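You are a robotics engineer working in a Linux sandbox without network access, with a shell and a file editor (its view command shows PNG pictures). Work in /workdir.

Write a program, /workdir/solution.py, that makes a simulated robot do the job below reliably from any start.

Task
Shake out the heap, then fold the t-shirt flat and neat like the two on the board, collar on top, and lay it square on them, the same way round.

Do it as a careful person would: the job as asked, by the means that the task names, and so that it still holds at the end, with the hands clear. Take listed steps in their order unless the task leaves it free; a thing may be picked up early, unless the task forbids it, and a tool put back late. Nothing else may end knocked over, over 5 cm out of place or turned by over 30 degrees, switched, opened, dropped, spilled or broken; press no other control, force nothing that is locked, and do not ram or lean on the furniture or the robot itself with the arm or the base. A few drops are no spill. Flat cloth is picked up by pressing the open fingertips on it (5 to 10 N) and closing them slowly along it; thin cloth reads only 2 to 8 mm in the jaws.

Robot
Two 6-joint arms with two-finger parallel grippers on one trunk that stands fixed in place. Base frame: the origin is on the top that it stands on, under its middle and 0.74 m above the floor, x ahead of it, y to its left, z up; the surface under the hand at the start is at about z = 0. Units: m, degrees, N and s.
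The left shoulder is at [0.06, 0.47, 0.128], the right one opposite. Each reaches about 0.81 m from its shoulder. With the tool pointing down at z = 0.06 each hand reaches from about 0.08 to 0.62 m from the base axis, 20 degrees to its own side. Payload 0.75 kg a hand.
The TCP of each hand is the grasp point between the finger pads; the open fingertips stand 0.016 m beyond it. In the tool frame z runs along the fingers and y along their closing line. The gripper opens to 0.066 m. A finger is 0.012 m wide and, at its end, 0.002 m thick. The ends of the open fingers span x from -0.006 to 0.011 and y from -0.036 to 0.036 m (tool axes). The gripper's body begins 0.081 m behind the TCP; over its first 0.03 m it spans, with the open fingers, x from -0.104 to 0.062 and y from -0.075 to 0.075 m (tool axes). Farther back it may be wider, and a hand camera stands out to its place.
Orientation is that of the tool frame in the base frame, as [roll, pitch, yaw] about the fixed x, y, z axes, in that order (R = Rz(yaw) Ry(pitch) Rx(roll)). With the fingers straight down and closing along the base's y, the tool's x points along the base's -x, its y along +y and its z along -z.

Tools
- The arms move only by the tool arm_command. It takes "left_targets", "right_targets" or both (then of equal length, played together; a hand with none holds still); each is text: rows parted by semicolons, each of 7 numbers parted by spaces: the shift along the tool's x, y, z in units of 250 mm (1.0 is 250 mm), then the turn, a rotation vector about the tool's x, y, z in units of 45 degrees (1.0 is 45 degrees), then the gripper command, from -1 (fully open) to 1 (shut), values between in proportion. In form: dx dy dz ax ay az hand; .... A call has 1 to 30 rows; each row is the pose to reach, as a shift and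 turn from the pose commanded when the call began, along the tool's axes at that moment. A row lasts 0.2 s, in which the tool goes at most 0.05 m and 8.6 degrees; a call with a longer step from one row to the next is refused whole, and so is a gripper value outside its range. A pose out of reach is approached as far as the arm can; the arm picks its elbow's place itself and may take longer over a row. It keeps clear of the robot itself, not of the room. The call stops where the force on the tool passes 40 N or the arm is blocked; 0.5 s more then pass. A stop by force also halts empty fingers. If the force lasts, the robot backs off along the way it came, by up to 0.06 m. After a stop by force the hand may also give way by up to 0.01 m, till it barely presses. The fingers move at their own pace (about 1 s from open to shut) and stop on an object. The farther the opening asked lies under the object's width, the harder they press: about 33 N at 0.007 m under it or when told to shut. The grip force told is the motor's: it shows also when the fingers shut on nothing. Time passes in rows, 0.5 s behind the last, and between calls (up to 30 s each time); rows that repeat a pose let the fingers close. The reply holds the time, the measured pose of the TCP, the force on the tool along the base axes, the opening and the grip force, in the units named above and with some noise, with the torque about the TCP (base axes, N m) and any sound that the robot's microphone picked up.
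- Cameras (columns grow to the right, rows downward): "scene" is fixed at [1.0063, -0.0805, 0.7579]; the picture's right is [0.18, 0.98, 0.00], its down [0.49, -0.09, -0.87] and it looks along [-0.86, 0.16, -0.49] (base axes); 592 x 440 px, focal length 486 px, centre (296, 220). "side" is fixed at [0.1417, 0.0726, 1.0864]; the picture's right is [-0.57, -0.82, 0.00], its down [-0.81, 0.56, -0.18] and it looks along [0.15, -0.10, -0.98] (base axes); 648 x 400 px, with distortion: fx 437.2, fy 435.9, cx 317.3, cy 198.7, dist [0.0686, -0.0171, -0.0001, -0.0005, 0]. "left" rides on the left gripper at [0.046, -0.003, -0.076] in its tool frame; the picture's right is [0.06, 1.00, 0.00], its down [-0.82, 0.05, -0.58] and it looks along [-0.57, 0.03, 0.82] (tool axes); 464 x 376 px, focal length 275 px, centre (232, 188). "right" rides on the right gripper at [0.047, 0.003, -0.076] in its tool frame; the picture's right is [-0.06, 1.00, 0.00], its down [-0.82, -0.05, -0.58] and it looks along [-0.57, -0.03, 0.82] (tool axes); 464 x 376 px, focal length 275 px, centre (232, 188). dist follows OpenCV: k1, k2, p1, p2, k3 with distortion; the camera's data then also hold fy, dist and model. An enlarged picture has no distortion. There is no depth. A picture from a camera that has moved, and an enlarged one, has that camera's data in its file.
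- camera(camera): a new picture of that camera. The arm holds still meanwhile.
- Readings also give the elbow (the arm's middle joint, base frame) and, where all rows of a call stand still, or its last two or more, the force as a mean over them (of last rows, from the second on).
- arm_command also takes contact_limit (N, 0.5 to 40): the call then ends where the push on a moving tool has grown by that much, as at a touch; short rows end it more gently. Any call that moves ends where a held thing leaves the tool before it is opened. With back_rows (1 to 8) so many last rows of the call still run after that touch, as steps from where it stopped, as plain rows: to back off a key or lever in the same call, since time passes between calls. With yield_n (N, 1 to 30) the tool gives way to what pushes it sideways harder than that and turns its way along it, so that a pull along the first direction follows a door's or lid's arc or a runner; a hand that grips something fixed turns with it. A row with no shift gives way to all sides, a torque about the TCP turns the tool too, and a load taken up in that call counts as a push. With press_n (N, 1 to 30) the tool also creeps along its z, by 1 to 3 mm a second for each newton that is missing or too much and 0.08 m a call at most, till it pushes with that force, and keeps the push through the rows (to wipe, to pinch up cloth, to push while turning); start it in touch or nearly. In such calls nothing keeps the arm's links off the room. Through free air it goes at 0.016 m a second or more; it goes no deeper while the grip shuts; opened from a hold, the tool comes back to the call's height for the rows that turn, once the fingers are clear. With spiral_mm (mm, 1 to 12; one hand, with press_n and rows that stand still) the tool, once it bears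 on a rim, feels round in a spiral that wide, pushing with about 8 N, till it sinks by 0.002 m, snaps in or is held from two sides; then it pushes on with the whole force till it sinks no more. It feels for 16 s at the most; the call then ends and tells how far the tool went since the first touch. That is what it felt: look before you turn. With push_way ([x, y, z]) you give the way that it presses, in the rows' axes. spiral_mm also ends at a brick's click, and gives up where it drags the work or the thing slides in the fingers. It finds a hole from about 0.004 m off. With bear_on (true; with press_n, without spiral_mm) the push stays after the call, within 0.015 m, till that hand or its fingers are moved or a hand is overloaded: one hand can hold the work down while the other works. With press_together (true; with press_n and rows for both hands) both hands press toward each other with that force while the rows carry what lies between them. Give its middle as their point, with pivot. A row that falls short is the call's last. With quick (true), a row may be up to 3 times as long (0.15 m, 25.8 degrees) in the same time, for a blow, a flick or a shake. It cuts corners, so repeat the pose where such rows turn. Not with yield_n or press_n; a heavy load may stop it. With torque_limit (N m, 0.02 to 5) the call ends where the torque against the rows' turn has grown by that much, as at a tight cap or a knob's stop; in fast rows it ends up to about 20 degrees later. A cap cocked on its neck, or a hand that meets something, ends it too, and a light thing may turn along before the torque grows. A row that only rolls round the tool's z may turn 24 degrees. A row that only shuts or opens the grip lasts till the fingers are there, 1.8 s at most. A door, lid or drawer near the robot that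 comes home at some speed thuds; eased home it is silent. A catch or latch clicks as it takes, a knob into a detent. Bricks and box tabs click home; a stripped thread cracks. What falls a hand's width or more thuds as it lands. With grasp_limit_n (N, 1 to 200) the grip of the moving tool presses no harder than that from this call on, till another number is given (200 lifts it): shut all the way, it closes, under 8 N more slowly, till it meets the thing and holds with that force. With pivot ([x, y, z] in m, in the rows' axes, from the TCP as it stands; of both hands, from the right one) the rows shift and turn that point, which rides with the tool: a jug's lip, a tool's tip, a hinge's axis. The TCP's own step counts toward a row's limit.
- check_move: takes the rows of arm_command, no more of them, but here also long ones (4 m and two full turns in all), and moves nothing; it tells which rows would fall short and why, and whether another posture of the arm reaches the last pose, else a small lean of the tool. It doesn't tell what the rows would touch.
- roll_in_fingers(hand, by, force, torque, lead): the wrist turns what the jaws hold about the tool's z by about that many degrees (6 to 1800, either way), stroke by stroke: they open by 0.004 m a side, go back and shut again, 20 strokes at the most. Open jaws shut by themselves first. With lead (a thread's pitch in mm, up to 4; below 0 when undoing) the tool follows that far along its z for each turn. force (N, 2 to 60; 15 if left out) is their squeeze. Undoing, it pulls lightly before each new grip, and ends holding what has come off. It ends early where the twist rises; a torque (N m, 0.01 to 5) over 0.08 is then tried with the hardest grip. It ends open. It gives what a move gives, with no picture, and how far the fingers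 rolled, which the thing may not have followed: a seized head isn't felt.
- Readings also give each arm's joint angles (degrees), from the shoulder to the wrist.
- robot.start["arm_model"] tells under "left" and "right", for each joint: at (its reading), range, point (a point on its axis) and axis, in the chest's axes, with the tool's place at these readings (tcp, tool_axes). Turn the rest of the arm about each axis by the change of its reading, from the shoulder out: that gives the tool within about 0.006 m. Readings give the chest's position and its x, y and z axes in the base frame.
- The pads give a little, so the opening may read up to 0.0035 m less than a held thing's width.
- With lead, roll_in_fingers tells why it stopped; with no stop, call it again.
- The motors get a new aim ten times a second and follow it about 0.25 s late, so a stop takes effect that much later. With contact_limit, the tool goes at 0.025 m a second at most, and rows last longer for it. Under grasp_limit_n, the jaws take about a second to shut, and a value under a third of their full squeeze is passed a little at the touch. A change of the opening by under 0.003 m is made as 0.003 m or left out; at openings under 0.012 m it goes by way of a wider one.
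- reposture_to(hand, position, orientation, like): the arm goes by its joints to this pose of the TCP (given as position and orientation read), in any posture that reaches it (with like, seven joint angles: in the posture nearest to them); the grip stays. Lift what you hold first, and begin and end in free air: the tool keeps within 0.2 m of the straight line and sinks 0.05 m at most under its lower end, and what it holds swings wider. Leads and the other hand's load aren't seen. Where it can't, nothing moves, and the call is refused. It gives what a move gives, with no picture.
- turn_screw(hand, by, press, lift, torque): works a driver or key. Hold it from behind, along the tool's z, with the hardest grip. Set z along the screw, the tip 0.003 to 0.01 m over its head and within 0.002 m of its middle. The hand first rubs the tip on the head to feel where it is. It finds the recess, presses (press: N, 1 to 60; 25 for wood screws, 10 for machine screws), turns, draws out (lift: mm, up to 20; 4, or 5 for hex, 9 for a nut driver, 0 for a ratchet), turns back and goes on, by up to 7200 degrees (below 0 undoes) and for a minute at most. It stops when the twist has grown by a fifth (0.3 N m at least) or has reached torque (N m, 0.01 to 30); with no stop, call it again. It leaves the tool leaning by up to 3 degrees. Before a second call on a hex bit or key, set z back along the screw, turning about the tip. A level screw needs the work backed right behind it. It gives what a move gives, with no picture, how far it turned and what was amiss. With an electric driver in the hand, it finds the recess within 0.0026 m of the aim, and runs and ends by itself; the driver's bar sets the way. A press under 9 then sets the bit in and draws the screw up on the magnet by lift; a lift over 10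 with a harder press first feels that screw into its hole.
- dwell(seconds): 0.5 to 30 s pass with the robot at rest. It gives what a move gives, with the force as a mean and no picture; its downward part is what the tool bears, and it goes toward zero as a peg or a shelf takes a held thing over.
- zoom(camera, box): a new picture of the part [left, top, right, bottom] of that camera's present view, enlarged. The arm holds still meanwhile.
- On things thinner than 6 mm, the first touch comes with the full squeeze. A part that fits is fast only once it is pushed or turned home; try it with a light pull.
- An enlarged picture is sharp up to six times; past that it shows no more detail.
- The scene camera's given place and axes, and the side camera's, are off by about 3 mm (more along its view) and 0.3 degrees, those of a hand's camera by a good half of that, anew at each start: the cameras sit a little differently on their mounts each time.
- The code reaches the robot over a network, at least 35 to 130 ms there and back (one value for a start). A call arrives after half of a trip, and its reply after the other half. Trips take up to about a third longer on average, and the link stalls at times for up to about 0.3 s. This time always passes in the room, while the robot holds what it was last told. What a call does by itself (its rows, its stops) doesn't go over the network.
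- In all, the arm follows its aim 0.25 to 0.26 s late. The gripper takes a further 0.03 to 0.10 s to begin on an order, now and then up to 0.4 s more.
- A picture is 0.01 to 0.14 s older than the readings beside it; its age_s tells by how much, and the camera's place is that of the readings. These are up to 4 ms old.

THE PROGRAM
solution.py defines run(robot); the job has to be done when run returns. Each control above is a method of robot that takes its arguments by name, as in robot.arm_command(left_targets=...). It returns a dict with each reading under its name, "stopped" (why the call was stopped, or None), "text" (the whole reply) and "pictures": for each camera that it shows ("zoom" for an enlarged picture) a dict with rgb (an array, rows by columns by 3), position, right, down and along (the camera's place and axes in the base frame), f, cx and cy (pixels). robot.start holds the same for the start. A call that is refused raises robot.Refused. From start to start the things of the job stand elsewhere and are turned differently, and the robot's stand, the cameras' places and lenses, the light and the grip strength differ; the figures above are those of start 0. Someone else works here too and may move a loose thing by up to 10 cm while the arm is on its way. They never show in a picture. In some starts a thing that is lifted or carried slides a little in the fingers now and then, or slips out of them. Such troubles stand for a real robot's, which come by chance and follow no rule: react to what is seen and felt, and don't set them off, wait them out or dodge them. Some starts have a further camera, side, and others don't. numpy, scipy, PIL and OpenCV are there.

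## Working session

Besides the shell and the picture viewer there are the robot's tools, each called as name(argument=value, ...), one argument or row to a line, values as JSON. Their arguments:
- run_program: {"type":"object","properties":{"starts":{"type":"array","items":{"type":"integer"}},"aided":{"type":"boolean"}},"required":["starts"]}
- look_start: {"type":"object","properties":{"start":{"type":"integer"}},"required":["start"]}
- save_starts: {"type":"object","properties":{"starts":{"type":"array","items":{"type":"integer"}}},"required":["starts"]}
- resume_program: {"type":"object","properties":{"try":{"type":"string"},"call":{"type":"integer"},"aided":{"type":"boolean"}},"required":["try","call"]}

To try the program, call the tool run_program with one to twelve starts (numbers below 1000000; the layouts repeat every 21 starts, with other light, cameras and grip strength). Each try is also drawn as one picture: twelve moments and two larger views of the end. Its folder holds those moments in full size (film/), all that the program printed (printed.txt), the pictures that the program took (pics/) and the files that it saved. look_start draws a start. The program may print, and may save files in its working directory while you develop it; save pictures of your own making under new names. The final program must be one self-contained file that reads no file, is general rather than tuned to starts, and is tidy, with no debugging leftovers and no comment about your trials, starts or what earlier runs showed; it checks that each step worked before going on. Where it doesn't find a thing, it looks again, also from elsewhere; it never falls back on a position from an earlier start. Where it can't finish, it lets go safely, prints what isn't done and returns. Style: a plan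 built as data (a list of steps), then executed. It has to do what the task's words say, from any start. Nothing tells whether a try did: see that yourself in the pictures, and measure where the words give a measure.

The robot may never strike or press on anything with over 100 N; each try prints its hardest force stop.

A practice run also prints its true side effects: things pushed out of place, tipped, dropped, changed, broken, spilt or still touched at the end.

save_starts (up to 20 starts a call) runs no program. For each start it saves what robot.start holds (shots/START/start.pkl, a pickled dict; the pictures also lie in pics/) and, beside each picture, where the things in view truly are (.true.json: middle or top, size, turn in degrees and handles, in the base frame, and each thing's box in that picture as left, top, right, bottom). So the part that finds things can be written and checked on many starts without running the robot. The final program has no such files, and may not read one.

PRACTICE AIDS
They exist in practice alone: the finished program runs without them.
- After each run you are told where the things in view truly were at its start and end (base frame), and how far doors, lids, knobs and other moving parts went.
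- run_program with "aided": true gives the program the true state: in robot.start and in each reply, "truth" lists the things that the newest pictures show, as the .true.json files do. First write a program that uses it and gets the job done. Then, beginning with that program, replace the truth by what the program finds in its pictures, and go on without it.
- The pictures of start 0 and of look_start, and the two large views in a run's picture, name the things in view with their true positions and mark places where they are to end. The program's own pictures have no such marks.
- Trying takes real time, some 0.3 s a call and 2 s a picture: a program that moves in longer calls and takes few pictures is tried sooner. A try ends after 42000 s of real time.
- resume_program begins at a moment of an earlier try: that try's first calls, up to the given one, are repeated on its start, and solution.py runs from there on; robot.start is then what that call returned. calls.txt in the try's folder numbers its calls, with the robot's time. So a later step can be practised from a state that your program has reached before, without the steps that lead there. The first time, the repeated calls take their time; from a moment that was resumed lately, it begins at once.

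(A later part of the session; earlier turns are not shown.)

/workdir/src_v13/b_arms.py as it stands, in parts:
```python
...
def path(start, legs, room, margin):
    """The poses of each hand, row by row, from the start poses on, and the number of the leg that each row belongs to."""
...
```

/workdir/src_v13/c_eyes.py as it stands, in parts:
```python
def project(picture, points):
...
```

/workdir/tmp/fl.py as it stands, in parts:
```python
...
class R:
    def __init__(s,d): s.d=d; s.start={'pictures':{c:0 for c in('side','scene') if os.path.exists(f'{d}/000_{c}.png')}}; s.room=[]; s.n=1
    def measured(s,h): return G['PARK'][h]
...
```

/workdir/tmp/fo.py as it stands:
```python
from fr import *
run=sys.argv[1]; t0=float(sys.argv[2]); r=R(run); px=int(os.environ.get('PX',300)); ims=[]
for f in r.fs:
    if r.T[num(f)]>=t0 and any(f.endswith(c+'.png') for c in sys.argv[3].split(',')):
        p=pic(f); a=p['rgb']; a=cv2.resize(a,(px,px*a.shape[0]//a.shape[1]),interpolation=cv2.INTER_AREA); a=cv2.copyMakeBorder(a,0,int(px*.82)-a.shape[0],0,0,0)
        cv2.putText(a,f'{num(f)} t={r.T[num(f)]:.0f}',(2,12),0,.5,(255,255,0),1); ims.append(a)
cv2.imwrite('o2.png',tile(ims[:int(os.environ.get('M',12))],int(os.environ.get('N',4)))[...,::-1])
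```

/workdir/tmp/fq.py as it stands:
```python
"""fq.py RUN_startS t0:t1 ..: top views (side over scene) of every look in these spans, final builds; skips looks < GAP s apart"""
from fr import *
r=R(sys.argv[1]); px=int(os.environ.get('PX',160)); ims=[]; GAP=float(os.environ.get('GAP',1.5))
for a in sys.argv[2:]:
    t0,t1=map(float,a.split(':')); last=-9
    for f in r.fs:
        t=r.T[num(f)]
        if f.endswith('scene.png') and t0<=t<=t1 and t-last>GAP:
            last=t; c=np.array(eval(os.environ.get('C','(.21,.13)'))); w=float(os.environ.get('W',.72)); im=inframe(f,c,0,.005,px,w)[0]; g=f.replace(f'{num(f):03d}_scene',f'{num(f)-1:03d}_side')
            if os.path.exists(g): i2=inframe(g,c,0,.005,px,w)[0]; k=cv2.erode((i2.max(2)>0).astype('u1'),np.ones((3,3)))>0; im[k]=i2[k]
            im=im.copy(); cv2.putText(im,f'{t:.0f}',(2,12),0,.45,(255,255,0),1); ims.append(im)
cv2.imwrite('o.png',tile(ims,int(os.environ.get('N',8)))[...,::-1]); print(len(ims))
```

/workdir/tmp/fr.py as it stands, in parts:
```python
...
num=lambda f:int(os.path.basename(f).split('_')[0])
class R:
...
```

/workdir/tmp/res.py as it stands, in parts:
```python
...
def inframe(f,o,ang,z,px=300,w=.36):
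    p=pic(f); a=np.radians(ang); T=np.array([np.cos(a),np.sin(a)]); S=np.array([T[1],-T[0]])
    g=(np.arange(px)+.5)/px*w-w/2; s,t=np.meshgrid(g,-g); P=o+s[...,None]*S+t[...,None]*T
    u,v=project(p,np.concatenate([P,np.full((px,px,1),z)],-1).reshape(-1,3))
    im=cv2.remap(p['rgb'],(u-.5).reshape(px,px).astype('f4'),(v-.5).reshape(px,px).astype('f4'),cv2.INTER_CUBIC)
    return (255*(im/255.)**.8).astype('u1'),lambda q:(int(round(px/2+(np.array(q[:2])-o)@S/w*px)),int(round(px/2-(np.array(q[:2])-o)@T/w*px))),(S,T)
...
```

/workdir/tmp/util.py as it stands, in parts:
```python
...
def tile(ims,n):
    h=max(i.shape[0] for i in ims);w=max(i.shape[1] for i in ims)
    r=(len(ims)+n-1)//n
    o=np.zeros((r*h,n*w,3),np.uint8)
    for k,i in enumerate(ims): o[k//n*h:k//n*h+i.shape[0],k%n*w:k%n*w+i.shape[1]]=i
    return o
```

run_program(
  starts=[345,346,347,348,349,350,351,352,353,354,355,356],
)

```text
start 345: the program ran to its end; ended at 419 s after 253 calls; force stops 0; side effects: none; picture: runs/032_start345/film.png
truly, at the start (base frame, m): junior t-shirt middle [-0.041, -0.155, 0.035], its own corners (two of the hem, then the upper outer ends) [[0.019, -0.101, 0.002], [-0.022, -0.167, 0.001], [-0.123, -0.097, 0.001], [0.053, -0.164, 0.003]], the middle of its top edge [-0.144, -0.182, 0.002], 17% lying open; shirt tub middle [0.371, -0.261, 0.045], turned 42.0 degrees
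truly, at the end (base frame, m): junior t-shirt middle [-0.317, 0.167, 0.061], its own corners (two of the hem, then the upper outer ends) [[-0.258, 0.288, 0.036], [-0.263, 0.211, 0.063], [-0.362, 0.178, 0.062], [-0.258, 0.206, 0.051]], the middle of its top edge [-0.202, 0.235, 0.044], 29% lying open; shirt tub middle [0.371, -0.261, 0.045], turned 42.0 degrees
0 s: look the table over
1 s: make room
1 s: shake out the heap
31 s: spread the shirt
136 s: fold the shirt across
156 s: check the cross fold
159 s: fetch the board
256 s: fold the sides under on the pile
302 s: check the shirt on the pile
305 s: put the board back
Done.

start 346: the program ran to its end; ended at 308 s after 178 calls; force stops 0; side effects: none; picture: runs/032_start346/film.png
truly, at the start (base frame, m): junior t-shirt middle [-0.041, -0.155, 0.035], its own corners (two of the hem, then the upper outer ends) [[0.019, -0.101, 0.002], [-0.022, -0.167, 0.001], [-0.123, -0.097, 0.001], [0.053, -0.164, 0.003]], the middle of its top edge [-0.144, -0.182, 0.002], 17% lying open; shirt tub middle [0.382, -0.238, 0.045], turned 52.0 degrees
truly, at the end (base frame, m): junior t-shirt middle [-0.306, 0.201, 0.061], its own corners (two of the hem, then the upper outer ends) [[-0.194, 0.311, 0.042], [-0.222, 0.231, 0.061], [-0.35, 0.234, 0.064], [-0.265, 0.2, 0.057]], the middle of its top edge [-0.194, 0.214, 0.063], 29% lying open; shirt tub middle [0.382, -0.238, 0.045], turned 52.0 degrees
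0 s: look the table over
1 s: make room
1 s: shake out the heap
34 s: spread the shirt
131 s: fold the shirt across
151 s: check the cross fold
155 s: fetch the board
216 s: fold the sides under on the pile
259 s: check the shirt on the pile
261 s: put the board back
Done.

start 347: the program ran to its end; ended at 345 s after 209 calls; force stops 0; side effects: none; picture: runs/032_start347/film.png
truly, at the start (base frame, m): junior t-shirt middle [-0.041, -0.155, 0.035], its own corners (two of the hem, then the upper outer ends) [[0.019, -0.101, 0.002], [-0.022, -0.167, 0.001], [-0.123, -0.097, 0.001], [0.053, -0.164, 0.003]], the middle of its top edge [-0.144, -0.182, 0.002], 17% lying open; shirt tub middle [0.349, -0.273, 0.045], turned 48.0 degrees
truly, at the end (base frame, m): junior t-shirt middle [-0.355, 0.161, 0.06], its own corners (two of the hem, then the upper outer ends) [[-0.254, 0.192, 0.052], [-0.23, 0.166, 0.052], [-0.371, 0.172, 0.068], [-0.328, 0.133, 0.055]], the middle of its top edge [-0.247, 0.205, 0.06], 29% lying open; shirt tub middle [0.349, -0.273, 0.045], turned 48.0 degrees
0 s: look the table over
1 s: make room
1 s: shake out the heap
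31 s: spread the shirt
108 s: fold the shirt across
Could not fold the shirt across: the shirt does not lie flat.
108 s: spread the shirt
149 s: fold the shirt across
169 s: check the cross fold
172 s: fetch the board
230 s: fold the sides under on the pile
271 s: check the shirt on the pile
274 s: put the board back
Done.

start 348: the program ran to its end; ended at 1895 s after 982 calls; force stops 0; side effects: none; picture: runs/032_start348/film.png
truly, at the start (base frame, m): junior t-shirt middle [-0.041, -0.155, 0.035], its own corners (two of the hem, then the upper outer ends) [[0.019, -0.101, 0.002], [-0.022, -0.167, 0.001], [-0.123, -0.097, 0.001], [0.053, -0.164, 0.003]], the middle of its top edge [-0.144, -0.182, 0.002], 17% lying open; shirt tub middle [0.362, -0.221, 0.045], turned 54.0 degrees
truly, at the end (base frame, m): junior t-shirt middle [-0.304, 0.225, 0.061], its own corners (two of the hem, then the upper outer ends) [[-0.201, 0.253, 0.052], [-0.181, 0.196, 0.053], [-0.32, 0.251, 0.06], [-0.261, 0.205, 0.052]], the middle of its top edge [-0.192, 0.241, 0.06], 29% lying open; shirt tub middle [0.367, -0.238, 0.045], turned 52.0 degrees
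0 s: look the table over
1 s: make room
1 s: shake out the heap
29 s: spread the shirt
Could not spread the shirt: the shirt does not come to lie flat.
269 s: shake out the heap
304 s: spread the shirt
490 s: fold the shirt across
505 s: check the cross fold
508 s: fetch the board
562 s: fold the sides under on the pile
601 s: check the shirt on the pile
Could not check the shirt on the pile: cloth juts out of the pile.
604 s: make room
656 s: shake out the heap
689 s: spread the shirt
Could not spread the shirt: the shirt hangs from a hand.
777 s: shake out the heap
787 s: spread the shirt
Could not spread the shirt: there is no way to take hold of the shirt.
934 s: shake out the heap
965 s: spread the shirt
1112 s: fold the shirt across
Could not fold the shirt across: a pinch caught no cloth.
1119 s: fold the shirt across
Could not fold the shirt across: the front of the shirt is wrinkled.
1123 s: spread the shirt
1162 s: fold the shirt across
1182 s: check the cross fold
Could not check the cross fold: the shirt is not doubled square.
1185 s: shake out the heap
1213 s: spread the shirt
Could not spread the shirt: the shirt does not come to lie flat.
1429 s: shake out the heap
1466 s: spread the shirt
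1698 s: fold the shirt across
1717 s: check the cross fold
1721 s: fetch the board
1773 s: fold the sides under on the pile
1816 s: check the shirt on the pile
1818 s: put the board back
Done.

start 349: the program ran to its end; ended at 398 s after 246 calls; force stops 0; side effects: none; picture: runs/032_start349/film.png
truly, at the start (base frame, m): junior t-shirt middle [0.027, -0.199, 0.035], its own corners (two of the hem, then the upper outer ends) [[-0.033, -0.253, 0.002], [0.008, -0.186, 0.001], [0.109, -0.256, 0.001], [-0.067, -0.19, 0.003]], the middle of its top edge [0.13, -0.172, 0.002], 17% lying open; shirt tub middle [0.421, -0.289, 0.045], turned 22.0 degrees
truly, at the end (base frame, m): junior t-shirt middle [-0.296, 0.044, 0.061], its own corners (two of the hem, then the upper outer ends) [[-0.223, 0.144, 0.051], [-0.174, 0.11, 0.05], [-0.328, 0.032, 0.065], [-0.243, 0.08, 0.055]], the middle of its top edge [-0.227, 0.131, 0.068], 29% lying open; shirt tub middle [0.421, -0.289, 0.045], turned 22.0 degrees
0 s: look the table over
1 s: make room
1 s: shake out the heap
34 s: spread the shirt
Could not spread the shirt: the shirt hangs from a hand.
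76 s: shake out the heap
85 s: spread the shirt
138 s: fold the shirt across
157 s: check the cross fold
161 s: fetch the board
252 s: fold the sides under on the pile
291 s: check the shirt on the pile
294 s: put the board back
Done.

start 350: the program ran to its end; ended at 660 s after 451 calls; force stops 12, the hardest at 56 N; side effects: shirt board was pushed out of place; picture: runs/032_start350/film.png
truly, at the start (base frame, m): junior t-shirt middle [0.027, -0.199, 0.035], its own corners (two of the hem, then the upper outer ends) [[-0.033, -0.253, 0.002], [0.008, -0.186, 0.001], [0.109, -0.256, 0.001], [-0.067, -0.19, 0.003]], the middle of its top edge [0.13, -0.172, 0.002], 17% lying open; shirt tub middle [0.495, -0.285, 0.045], turned 54.0 degrees
truly, at the end (base frame, m): junior t-shirt middle [-0.33, 0.105, 0.062], its own corners (two of the hem, then the upper outer ends) [[-0.276, 0.144, 0.055], [-0.242, 0.094, 0.062], [-0.342, 0.127, 0.066], [-0.245, 0.137, 0.052]], the middle of its top edge [-0.212, 0.178, 0.042], 31% lying open; shirt tub middle [0.495, -0.285, 0.045], turned 54.0 degrees
t 48 N (the readings are from after the stop); the commanded pose is now the measured one.
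530 s: put the board back
Could not put the board back: the rim of the board is not seen.
534 s: put the board back
Could not put the board back: a move was stopped: stopped in row 4 (left hand): the force on the tool passed its limit at 48 N (the readings are from after the stop); the commanded pose is now the measured one.
547 s: put the board back
Could not put the board back: the rim of the board is not seen.
550 s: put the board back
Could not put the board back: a move was stopped: stopped in row 3 (left hand): the force on the tool passed its limit at 56 N (the readings are from after the stop); the commanded pose is now the measured one.
564 s: put the board back
Could not put the board back: the rim of the board is not seen.
567 s: put the board back
Could not put the board back: a move was stopped: stopped in row 3 (left hand): the force on the tool passed its limit at 56 N (the readings are from after the stop); the commanded pose is now the measured one.
580 s: put the board back
Could not put the board back: the rim of the board is not seen.
583 s: put the board back
Could not put the board back: a move was stopped: stopped in row 3 (left hand): the force on the tool passed its limit at 48 N (the readings are from after the stop); the commanded pose is now the measured one.
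596 s: put the board back
Could not put the board back: the rim of the board is not seen.
599 s: put the board back
Could not put the board back: a move was stopped: stopped in row 3 (left hand): the force on the tool passed its limit at 43 N (the readings are from after the stop); the commanded pose is now the measured one.
613 s: put the board back
Could not put the board back: the rim of the board is not seen.
616 s: put the board back
Could not put the board back: a move was stopped: stopped in row 3 (left hand): the force on the tool passed its limit at 49 N (the readings are from after the stop); the commanded pose is now the measured one.
629 s: put the board back
Could not put the board back: the rim of the board is not seen.
632 s: put the board back
Could not put the board back: a move was stopped: stopped in row 4 (left hand): the force on the tool passed its limit at 46 N (the readings are from after the stop); the commanded pose is now the measured one.
645 s: put the board back
Could not put the board back: the rim of the board is not seen.
Not done: put the board back.

start 351: the program ran to its end; ended at 1595 s after 897 calls; force stops 0; side effects: none; picture: runs/032_start351/film.png
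truly, at the start (base frame, m): junior t-shirt middle [0.027, -0.199, 0.035], its own corners (two of the hem, then the upper outer ends) [[-0.033, -0.253, 0.002], [0.008, -0.186, 0.001], [0.109, -0.256, 0.001], [-0.067, -0.19, 0.003]], the middle of its top edge [0.13, -0.172, 0.002], 17% lying open; shirt tub middle [0.475, -0.32, 0.045], turned 38.0 degrees
truly, at the end (base frame, m): junior t-shirt middle [-0.225, 0.094, 0.063], its own corners (two of the hem, then the upper outer ends) [[-0.157, 0.148, 0.052], [-0.101, 0.122, 0.052], [-0.236, 0.126, 0.073], [-0.168, 0.13, 0.052]], the middle of its top edge [-0.133, 0.19, 0.045], 29% lying open; shirt tub middle [0.475, -0.32, 0.045], turned 38.0 degrees
0 s: look the table over
1 s: make room
1 s: shake out the heap
30 s: spread the shirt
Could not spread the shirt: the shirt hangs from a hand.
42 s: shake out the heap
51 s: spread the shirt
149 s: fold the shirt across
168 s: check the cross fold
171 s: fetch the board
239 s: fold the sides under on the pile
283 s: check the shirt on the pile
Could not check the shirt on the pile: cloth juts out of the pile.
285 s: make room
352 s: shake out the heap
380 s: spread the shirt
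508 s: fold the shirt across
527 s: check the cross fold
530 s: fetch the board
594 s: fold the sides under on the pile
638 s: check the shirt on the pile
Could not check the shirt on the pile: cloth juts out of the pile.
641 s: make room
711 s: shake out the heap
744 s: spread the shirt
Could not spread the shirt: the shirt does not come to lie flat.
924 s: shake out the heap
958 s: spread the shirt
1012 s: fold the shirt across
1031 s: check the cross fold
Could not check the cross fold: the shirt is not doubled square.
1034 s: shake out the heap
1070 s: spread the shirt
Could not spread the shirt: the shirt hangs from a hand.
1080 s: shake out the heap
1089 s: spread the shirt
1285 s: fold the shirt across
1304 s: check the cross fold
1307 s: fetch the board
1372 s: fold the sides under on the pile
1414 s: check the shirt on the pile
1416 s: put the board back
Done.

start 352: the program ran to its end; ended at 420 s after 245 calls; force stops 0; side effects: none; picture: runs/032_start352/film.png
truly, at the start (base frame, m): junior t-shirt middle [-0.041, -0.155, 0.035], its own corners (two of the hem, then the upper outer ends) [[0.019, -0.101, 0.002], [-0.022, -0.167, 0.001], [-0.123, -0.097, 0.001], [0.053, -0.164, 0.003]], the middle of its top edge [-0.144, -0.182, 0.002], 17% lying open; shirt tub middle [0.395, -0.258, 0.045], turned 40.0 degrees
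truly, at the end (base frame, m): junior t-shirt middle [-0.279, 0.195, 0.062], its own corners (two of the hem, then the upper outer ends) [[-0.24, 0.301, 0.052], [-0.155, 0.252, 0.059], [-0.31, 0.214, 0.066], [-0.23, 0.24, 0.051]], the middle of its top edge [-0.225, 0.299, 0.062], 28% lying open; shirt tub middle [0.395, -0.258, 0.045], turned 40.0 degrees
0 s: look the table over
1 s: make room
1 s: shake out the heap
33 s: spread the shirt
144 s: fold the shirt across
164 s: check the cross fold
168 s: fetch the board
255 s: fold the sides under on the pile
296 s: check the shirt on the pile
299 s: put the board back
Done.

start 353: the program ran to its end; ended at 1059 s after 699 calls; force stops 2, the hardest at 50 N; side effects: shirt board was pushed out of place; shirt pile was pushed out of place; picture: runs/032_start353/film.png
truly, at the start (base frame, m): junior t-shirt middle [-0.041, -0.155, 0.035], its own corners (two of the hem, then the upper outer ends) [[0.019, -0.101, 0.002], [-0.022, -0.167, 0.001], [-0.123, -0.097, 0.001], [0.053, -0.164, 0.003]], the middle of its top edge [-0.144, -0.182, 0.002], 17% lying open; shirt tub middle [0.364, -0.245, 0.045], turned 47.0 degrees
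truly, at the end (base frame, m): junior t-shirt middle [-0.472, 0.17, 0.061], its own corners (two of the hem, then the upper outer ends) [[-0.381, 0.181, 0.052], [-0.371, 0.151, 0.052], [-0.46, 0.205, 0.061], [-0.425, 0.138, 0.051]], the middle of its top edge [-0.345, 0.187, 0.048], 28% lying open; shirt tub middle [0.364, -0.245, 0.045], turned 47.0 degrees
rd is not seen.
427 s: put the board back
Could not put the board back: the rim of the board is not seen.
430 s: put the board back
Could not put the board back: the rim of the board is not seen.
433 s: put the board back
Could not put the board back: the rim of the board is not seen.
436 s: put the board back
Could not put the board back: the rim of the board is not seen.
439 s: put the board back
Could not put the board back: the rim of the board is not seen.
442 s: put the board back
Could not put the board back: the rim of the board is not seen.
445 s: put the board back
Could not put the board back: the rim of the board is not seen.
468 s: put the board back
Could not put the board back: the rim of the board is not seen.
471 s: put the board back
Could not put the board back: the rim of the board is not seen.
474 s: put the board back
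Could not put the board back: the rim of the board is not seen.
478 s: put the board back
Could not put the board back: the rim of the board is not seen.
480 s: put the board back
Could not put the board back: the rim of the board is not seen.
483 s: put the board back
Could not put the board back: the rim of the board is not seen.
486 s: put the board back
Could not put the board back: a move was stopped: stopped in row 4 (left hand): the force on the tool passed its limit at 50 N (the readings are from after the stop); the commanded pose is now the measured one.
590 s: put the board back
Could not put the board back: a move was stopped: stopped in row 3 (left hand): the force on the tool passed its limit at 48 N (the readings are from after the stop); the commanded pose is now the measured one.
630 s: put the board back
Could not put the board back: the rim of the board is not seen.
672 s: put the board back
Could not put the board back: the rim of the board is not seen.
701 s: put the board back
Could not put the board back: the rim of the board is not seen.
721 s: put the board back
Could not put the board back: the rim of the board is not seen.
751 s: put the board back
Could not put the board back: the rim of the board is not seen.
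903 s: put the board back
Could not put the board back: the rim of the board is not seen.
933 s: put the board back
Could not put the board back: the rim of the board is not seen.
962 s: put the board back
Could not put the board back: the rim of the board is not seen.
992 s: put the board back
Could not put the board back: the rim of the board is not seen.
Not done: put the board back.

start 354: the program ran to its end; ended at 642 s after 329 calls; force stops 0; side effects: none; picture: runs/032_start354/film.png
truly, at the start (base frame, m): junior t-shirt middle [-0.041, -0.155, 0.035], its own corners (two of the hem, then the upper outer ends) [[0.019, -0.101, 0.002], [-0.022, -0.167, 0.001], [-0.123, -0.097, 0.001], [0.053, -0.164, 0.003]], the middle of its top edge [-0.144, -0.182, 0.002], 17% lying open; shirt tub middle [0.341, -0.228, 0.045], turned 42.0 degrees
truly, at the end (base frame, m): junior t-shirt middle [-0.273, 0.21, 0.061], its own corners (two of the hem, then the upper outer ends) [[-0.205, 0.247, 0.061], [-0.159, 0.213, 0.055], [-0.251, 0.255, 0.065], [-0.23, 0.22, 0.051]], the middle of its top edge [-0.18, 0.316, 0.051], 29% lying open; shirt tub middle [0.341, -0.228, 0.045], turned 42.0 degrees
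0 s: look the table over
1 s: make room
1 s: shake out the heap
38 s: spread the shirt
Could not spread the shirt: the shirt does not come to lie flat.
268 s: shake out the heap
291 s: spread the shirt
375 s: fold the shirt across
395 s: check the cross fold
398 s: fetch the board
469 s: fold the sides under on the pile
514 s: check the shirt on the pile
517 s: put the board back
Done.

start 355: the program ran to its end; ended at 700 s after 385 calls; force stops 0; side effects: none; picture: runs/032_start355/film.png
truly, at the start (base frame, m): junior t-shirt middle [-0.041, -0.155, 0.035], its own corners (two of the hem, then the upper outer ends) [[0.019, -0.101, 0.002], [-0.022, -0.167, 0.001], [-0.123, -0.097, 0.001], [0.053, -0.164, 0.003]], the middle of its top edge [-0.144, -0.182, 0.002], 17% lying open; shirt tub middle [0.34, -0.235, 0.045], turned 37.0 degrees
truly, at the end (base frame, m): junior t-shirt middle [-0.335, 0.166, 0.063], its own corners (two of the hem, then the upper outer ends) [[-0.243, 0.236, 0.052], [-0.24, 0.18, 0.063], [-0.362, 0.197, 0.07], [-0.273, 0.171, 0.051]], the middle of its top edge [-0.225, 0.214, 0.062], 26% lying open; shirt tub middle [0.341, -0.242, 0.045], turned 36.0 degrees
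0 s: look the table over
1 s: make room
1 s: shake out the heap
Could not shake out the heap: a pinch caught no cloth.
8 s: shake out the heap
39 s: spread the shirt
Could not spread the shirt: the shirt does not come to lie flat.
381 s: shake out the heap
413 s: spread the shirt
504 s: fold the shirt across
524 s: check the cross fold
528 s: fetch the board
597 s: fold the sides under on the pile
641 s: check the shirt on the pile
644 s: put the board back
Done.

start 356: the program ran to its end; ended at 1718 s after 967 calls; force stops 0; side effects: none; picture: runs/032_start356/film.png
truly, at the start (base frame, m): junior t-shirt middle [-0.041, -0.155, 0.035], its own corners (two of the hem, then the upper outer ends) [[0.019, -0.101, 0.002], [-0.022, -0.167, 0.001], [-0.123, -0.097, 0.001], [0.053, -0.164, 0.003]], the middle of its top edge [-0.144, -0.182, 0.002], 17% lying open; shirt tub middle [0.368, -0.259, 0.045], turned 44.0 degrees
truly, at the end (base frame, m): junior t-shirt middle [-0.338, 0.214, 0.063], its own corners (two of the hem, then the upper outer ends) [[-0.235, 0.222, 0.052], [-0.24, 0.239, 0.054], [-0.321, 0.228, 0.068], [-0.337, 0.172, 0.051]], the middle of its top edge [-0.224, 0.256, 0.057], 27% lying open; shirt tub middle [0.368, -0.259, 0.045], turned 44.0 degrees
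0 s: look the table over
1 s: make room
1 s: shake out the heap
34 s: spread the shirt
168 s: fold the shirt across
187 s: check the cross fold
190 s: fetch the board
250 s: fold the sides under on the pile
294 s: check the shirt on the pile
Could not check the shirt on the pile: the shirt is creased.
297 s: make room
363 s: shake out the heap
394 s: spread the shirt
489 s: fold the shirt across
505 s: check the cross fold
508 s: fetch the board
567 s: fold the sides under on the pile
Could not fold the sides under on the pile: not all the layers were caught.
588 s: fold the sides under on the pile
Could not fold the sides under on the pile: not all the layers were caught.
610 s: fold the sides under on the pile
Could not fold the sides under on the pile: there is no room for the hands.
638 s: make room
690 s: shake out the heap
711 s: spread the shirt
Could not spread the shirt: the shirt does not come to lie flat.
1123 s: shake out the heap
1145 s: spread the shirt
1253 s: fold the shirt across
1268 s: check the cross fold
1271 s: fetch the board
1331 s: fold the sides under on the pile
1375 s: check the shirt on the pile
Could not check the shirt on the pile: the shirt is creased.
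1378 s: make room
1440 s: shake out the heap
1471 s: spread the shirt
1542 s: fold the shirt across
1561 s: check the cross fold
1564 s: fetch the board
1623 s: fold the sides under on the pile
1667 s: check the shirt on the pile
1670 s: put the board back
Done.
```

```bash
cd /workdir
for s in 350 353; do echo == $s; grep -v "^Could not put the board back: the rim" runs/032_start$s/printed.txt | cut -c1-150 | head -24; done
```

```text
== 350
0 s: look the table over
1 s: make room
1 s: shake out the heap
37 s: spread the shirt
167 s: fold the shirt across
186 s: check the cross fold
189 s: fetch the board
279 s: fold the sides under on the pile
324 s: check the shirt on the pile
326 s: put the board back
Could not put the board back: the pile is not found.
448 s: put the board back
452 s: put the board back
Could not put the board back: a move was stopped: stopped in row 3 (left hand): the force on the tool passed its limit at 50 N (the readings are from 
465 s: put the board back
468 s: put the board back
Could not put the board back: a move was stopped: stopped in row 3 (left hand): the force on the tool passed its limit at 51 N (the readings are from 
482 s: put the board back
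484 s: put the board back
Could not put the board back: a move was stopped: stopped in row 3 (left hand): the force on the tool passed its limit at 49 N (the readings are from 
498 s: put the board back
501 s: put the board back
Could not put the board back: a move was stopped: stopped in row 3 (left hand): the force on the tool passed its limit at 50 N (the readings are from 
514 s: put the board back
== 353
0 s: look the table over
1 s: make room
1 s: shake out the heap
29 s: spread the shirt
Could not spread the shirt: the shirt hangs from a hand.
112 s: shake out the heap
121 s: spread the shirt
219 s: fold the shirt across
238 s: check the cross fold
242 s: fetch the board
376 s: fold the sides under on the pile
419 s: check the shirt on the pile
422 s: put the board back
427 s: put the board back
430 s: put the board back
433 s: put the board back
436 s: put the board back
439 s: put the board back
442 s: put the board back
445 s: put the board back
468 s: put the board back
471 s: put the board back
474 s: put the board back
478 s: put the board back
```

```bash
cd /workdir/tmp; T=$(grep -m1 "put the board back" ../runs/032_start350/printed.txt | cut -d' ' -f1); PX=250 N=5 M=20 python fo.py 032_start350 $T left; cp o2.png o.png; T=$(grep -m1 "put the board back" ../runs/032_start353/printed.txt | cut -d' ' -f1); PX=250 N=5 M=15 python fo.py 032_start353 $T left
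```

```text
(no output)
```

View /workdir/tmp/o.png

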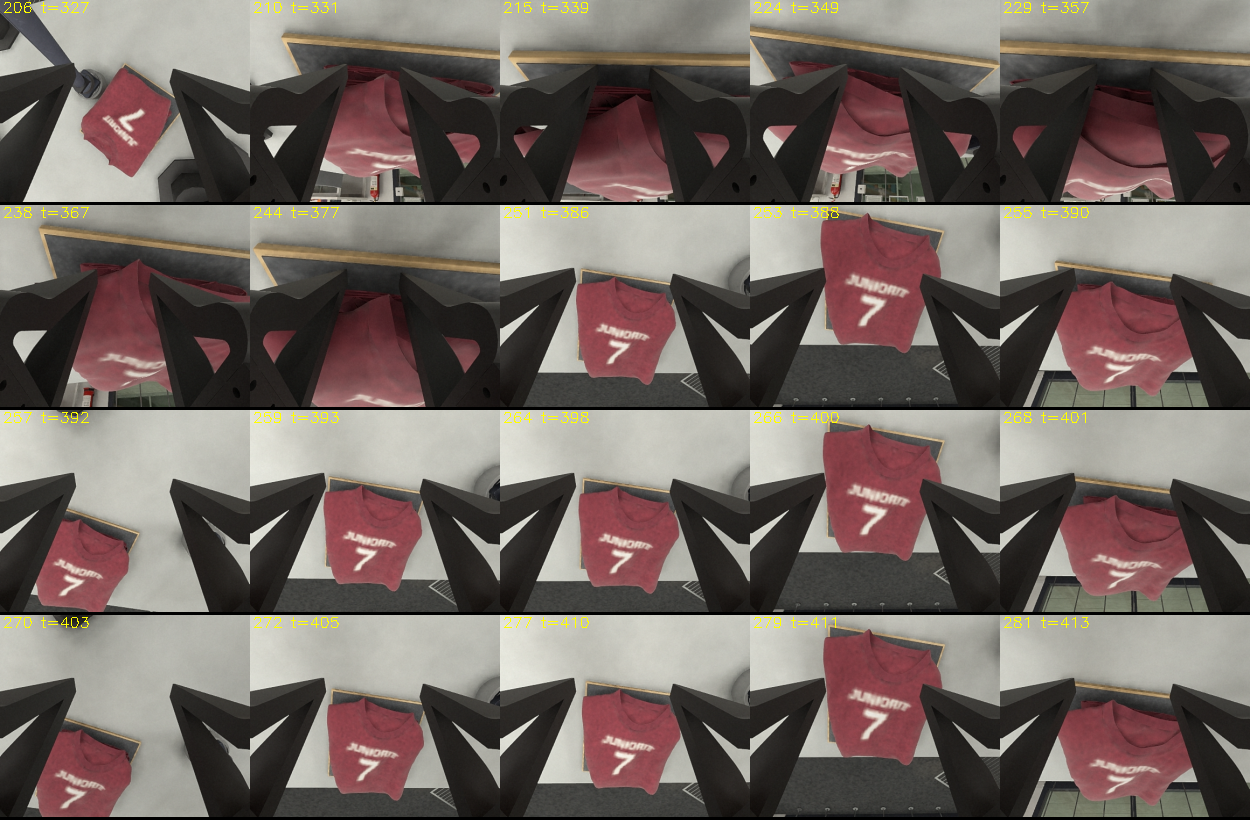

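View /workdir/tmp/o2.png

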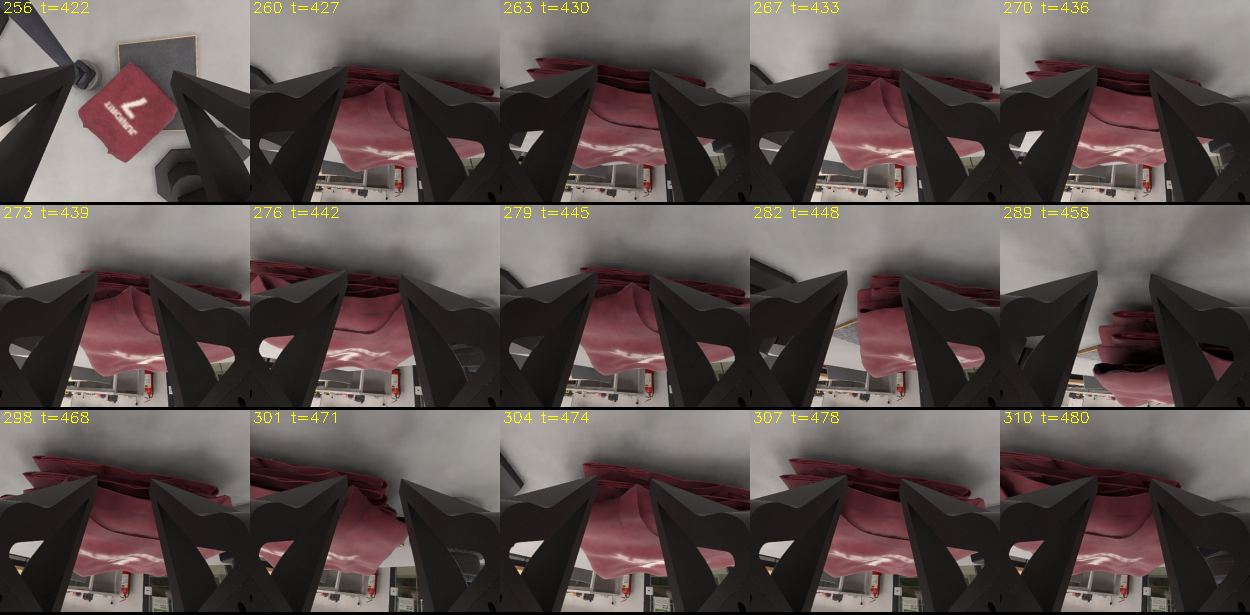

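```bash
cd /workdir; cd tmp; C="(-.13,.17)" W=.7 PX=250 N=5 python fq.py 032_start353 240:378; sed -n 1,60p ../dev/shim.py | cut -c1-170
```

```text
11


# ---- development shim
import json, sys, time, traceback
_run, _LOG, _T0 = run, open('log.txt', 'w'), time.time()
def say(*a): print(*a, file=_LOG, flush=True)
def r3(v, n=3): return np.round(np.asarray(v, float), n).tolist()
class TimeUp(BaseException): pass
class Logged:
    def __init__(s, robot):
        s.r, s.start, s.Refused, s.n, s.cpu, s.t, s.last = robot, robot.start, robot.Refused, 0, time.process_time(), 0, robot.start
    def __getattr__(s, name):
        def call(**k):
            if time.time() - _T0 > CAP * 60 and not FINISHING[0]: raise TimeUp()
            cpu = time.process_time() - s.cpu; s.n += 1
            try: r = getattr(s.r, name)(**k)
            except s.Refused as e: s.n -= 1; say('REFUSED', name, e); raise
            finally: s.cpu = time.process_time()
            s.t = r.get('time_s', s.t); s.last = r
            where = '/'.join(f.name for f in traceback.extract_stack()[:-1] if f.name not in ('run', 'call', 'send', 'move', '<module>', 'w', '<listcomp>', 'co2', 'p2'))
            where = where.split('/')[-3:]
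            o = f"[{s.n} t={s.t:.1f} w={time.time()-_T0:.0f} cpu={cpu:.2f}] {name} {'/'.join(where)} " + ' '.join(f'{a}={v.count(";")+1 if a.endswith("targets") else v}' 
            for cam, p in (r.get('pictures') or {}).items() if name in ('camera', 'zoom') else ():
                cam = cam if name == 'camera' else 'z' + k['camera']
                cv2.imwrite(f'my{s.n:03d}_{cam}.png', p['rgb'][..., ::-1]); json.dump({a: np.asarray(v).tolist() for a, v in p.items() if a != 'rgb'}, open(f'my{s.n:03d}_
            if r.get('stopped'): o += f" STOP={r['stopped']}"
            for h in HANDS:
                if h + '_targets' in k:
                    o += f"\n     {h[0]} p={r[h+'_position']} o={r[h+'_orientation']} F={r[h+'_contact_force']} op={r[h+'_opening']} gf={r[h+'_grip_force']} q={[round(q) 
            if name == 'arm_command':
                extra = [l for l in r['text'].splitlines() if not l.startswith(('left_', 'right_', 'time_s', 'chest')) and l.strip()]
                if extra: o += '\n     TEXT ' + ' | '.join(extra)[:400]
            say(o)
            for t in r.get('truth') or []:
                if t['name'].endswith('t-shirt') and 'own_corners' in t and (name not in ('camera', 'zoom') or k['camera'] != 'side'):
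                    say('     TRUTH', json.dumps({a: t.get(a) for a in ('own_corners', 'neck', 'top_z', 'lies_open')}))
            return r
        return call
FINISHING = [False]
def run(robot):
    G = globals()
    c = robot.start['pictures']['scene']['position'] if 'scene' in robot.start.get('pictures', {}) else (0, 0)
    V = VARIANTS.get((round(float(c[0]), 3), round(float(c[1]), 3)), {}); G.update(V); say('variant', V); print('variant', V)
    R = Logged(robot)
    for t in robot.start.get('truth') or []: say('START', t)
    def snap():
        if SNAP: R.camera(camera='scene')
    def after(cls, name, fn):
        old = getattr(cls, name)
        def w(self, *a, **k):
            o = old(self, *a, **k); fn(self, o, *a); return o
        setattr(cls, name, w)
    def sent(self, o, rows, options):
        for h, p in rows.items(): say(f'     {h[0]} aim={r3(p[-1,:3])} {r3(p[-1,3:6],0)} got={r3(self.measured(h)[:3])} {r3(self.measured(h)[3:6],0)}')
    after(Arms, 'send', sent)
    after(Hands, 'hoist', lambda *a: snap())
    def closeup(cam, points):
        P = robot.start['pictures'].get(cam)
        if P is None or not SNAP: return
        u, v = project(P, np.asarray(points, float)); h, w = P['rgb'].shape[:2]
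```

View /workdir/tmp/o.png

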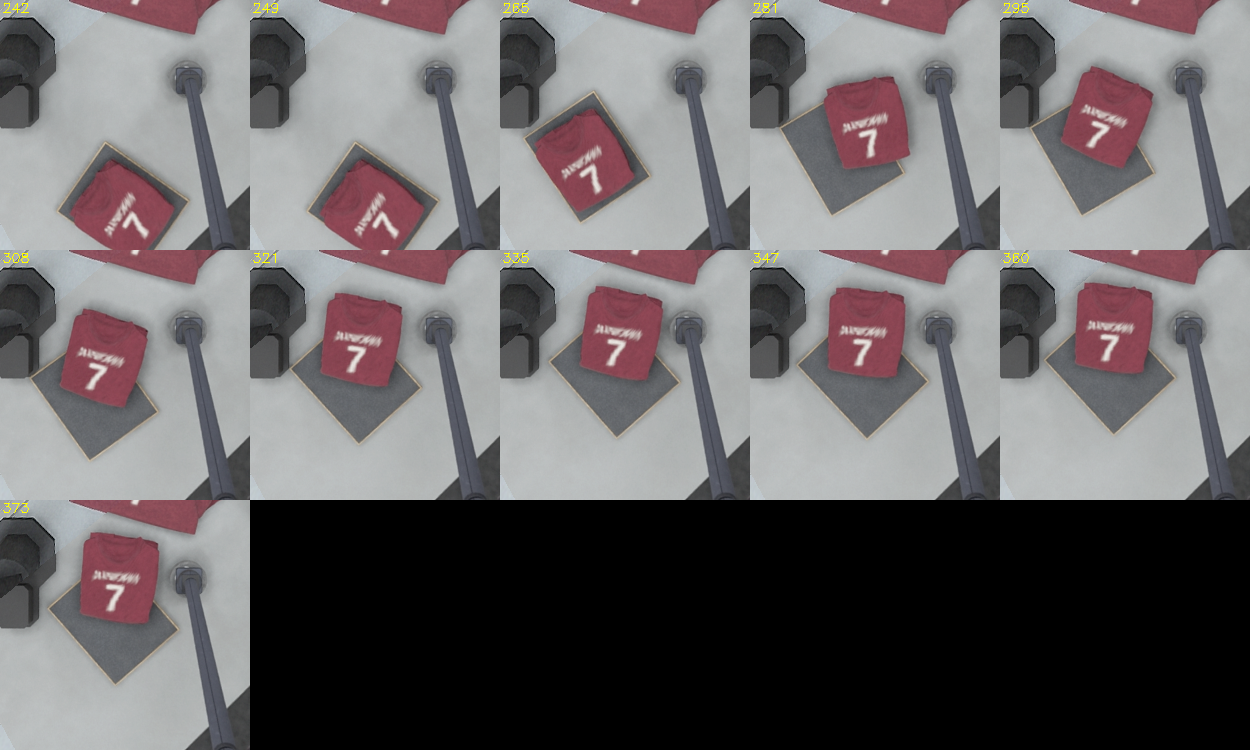

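```bash
cd /workdir/tmp; cat > fv.py <<'EOF'
from fr import *
ims=[]; px=260
def crop(f,P,w,lab):
    p=pic(f); u,v=project(p,np.array([P])); h=w*p['f']/np.linalg.norm(np.array(P)-p['position'])
    a=cv2.warpAffine(p['rgb'],np.array([[px/2/h,0,px/2-u[0]*px/2/h],[0,px/2/h,px/2-v[0]*px/2/h]]),(px,px),flags=cv2.INTER_CUBIC)
    a=(255*(a/255.)**.7).astype('u1'); cv2.putText(a,lab,(2,12),0,.45,(255,255,0),1); return a,0<u[0]<p['rgb'].shape[1] and 0<v[0]<p['rgb'].shape[0]
P=(-.07,.45,.02)
d='/workdir/runs/032_start353/pics'; r=R('032_start353')
ims+=[crop(f'{d}/000_{c}.png',P,.22,'353 t0 '+c)[0] for c in('side','scene')]
for t in(264,280):
    for c in('side','scene'):
        f=next(f for f in r.fs if r.T[num(f)]>=t and f.endswith(c+'.png')); ims.append(crop(f,P,.22,f'353 {t} {c}')[0])
for s in sorted(glob.glob('/workdir/runs/03[12]_*')):
    for c in('side','scene'):
        f=f'{s}/pics/000_{c}.png'
        if os.path.exists(f) and len(ims)<15 and '353' not in s:
            a,ok=crop(f,P,.22,s[-3:]+' '+c)
            if ok: ims.append(a); break
cv2.imwrite('o.png',tile(ims,5)[...,::-1])
EOF
python fv.py
```

```text
(no output)
```

View /workdir/tmp/o.png

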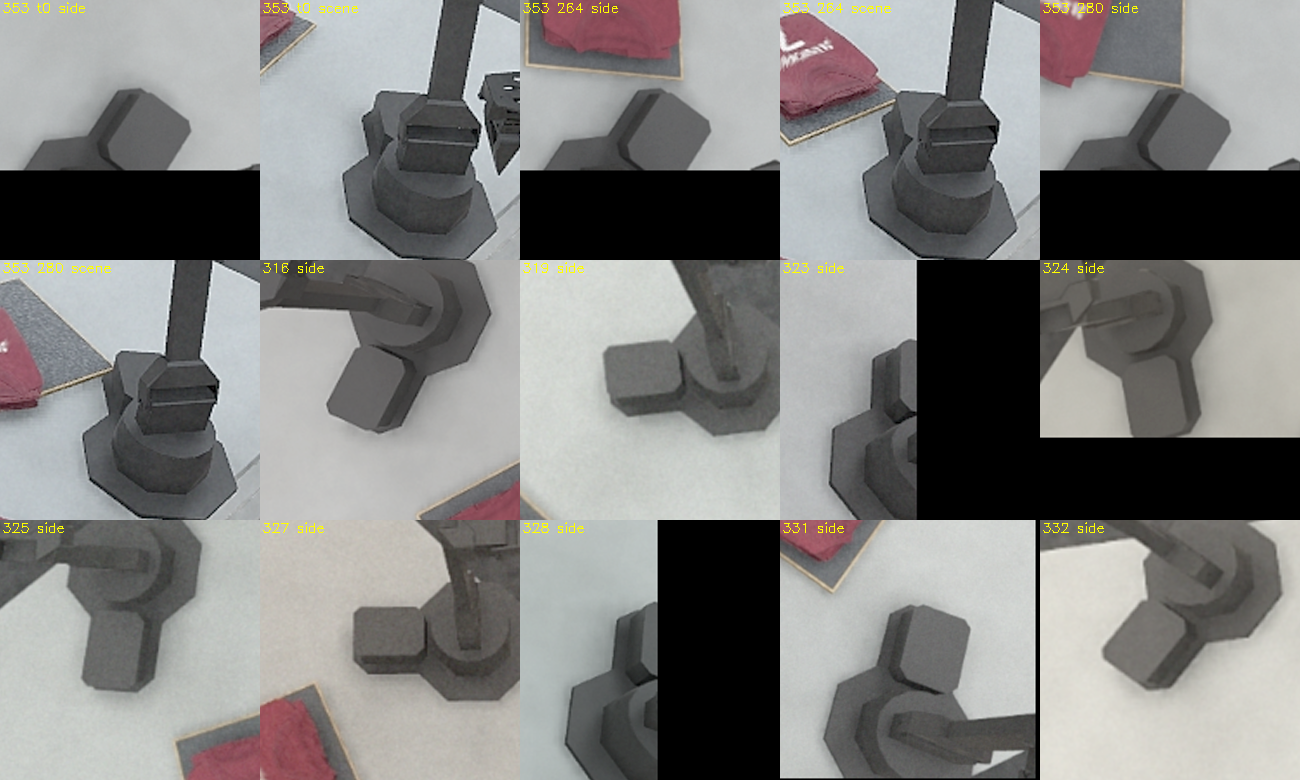

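```bash
cd /workdir/tmp; cat > fw.py <<'EOF'
from fr import *
np.set_printoptions(precision=3,suppress=True,linewidth=150)
ims=[]; px=330
for s in('031_start331','031_start327'):
    im=inframe(f'/workdir/runs/{s}/pics/000_side.png',np.array((-.04,.45)),0,.0,px,.33); a=(255*(im[0]/255.)**.7).astype('u1')
    for x in np.arange(-.2,.1,.05):
        for y in np.arange(.35,.6,.05): cv2.circle(a,tuple(int(v) for v in im[1](np.array((x,y)))),2,(255,0,0) if abs(x+.1)<.01 and abs(y-.4)<.01 else (0,255,0),-1)
    ims.append(a)
r=R('032_start350'); G=r.G; E=r.job.eyes; F=G['Frame']
print([(num(f),os.path.basename(f)[4:-4],r.T[num(f)]) for f in r.fs if 355<r.T[num(f)]<392])
for n,c in((231,'side'),(232,'scene'),(246,'side'),(246,'scene'),(251,'left'),(253,'left')):
    f=next(f for f in r.fs if num(f)>=n and f.endswith(c+'.png')); im=inframe(f,np.array((-.25,.15)),0,.06 if c!='left' else .01,px,.55); a=im[0].copy()
    cv2.polylines(a,[np.array([im[1](q) for q in G['corners'](F((-.24,.157),53),G['BOARD'])])],True,(0,255,0),1); cv2.putText(a,f'{num(f)} {c}',(2,12),0,.5,(255,255,0),1); ims.append(a)
cv2.imwrite('o.png',tile(ims,4)[...,::-1])
EOF
python fw.py
```

```text
[(229, 'left', 356.9), (233, 'side', 362.6), (234, 'scene', 362.7), (238, 'left', 367.2), (244, 'left', 377.0), (248, 'side', 383.5), (249, 'scene', 383.6), (251, 'left', 386.3), (253, 'left', 388.1), (255, 'left', 389.7), (257, 'left', 391.7)]
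```

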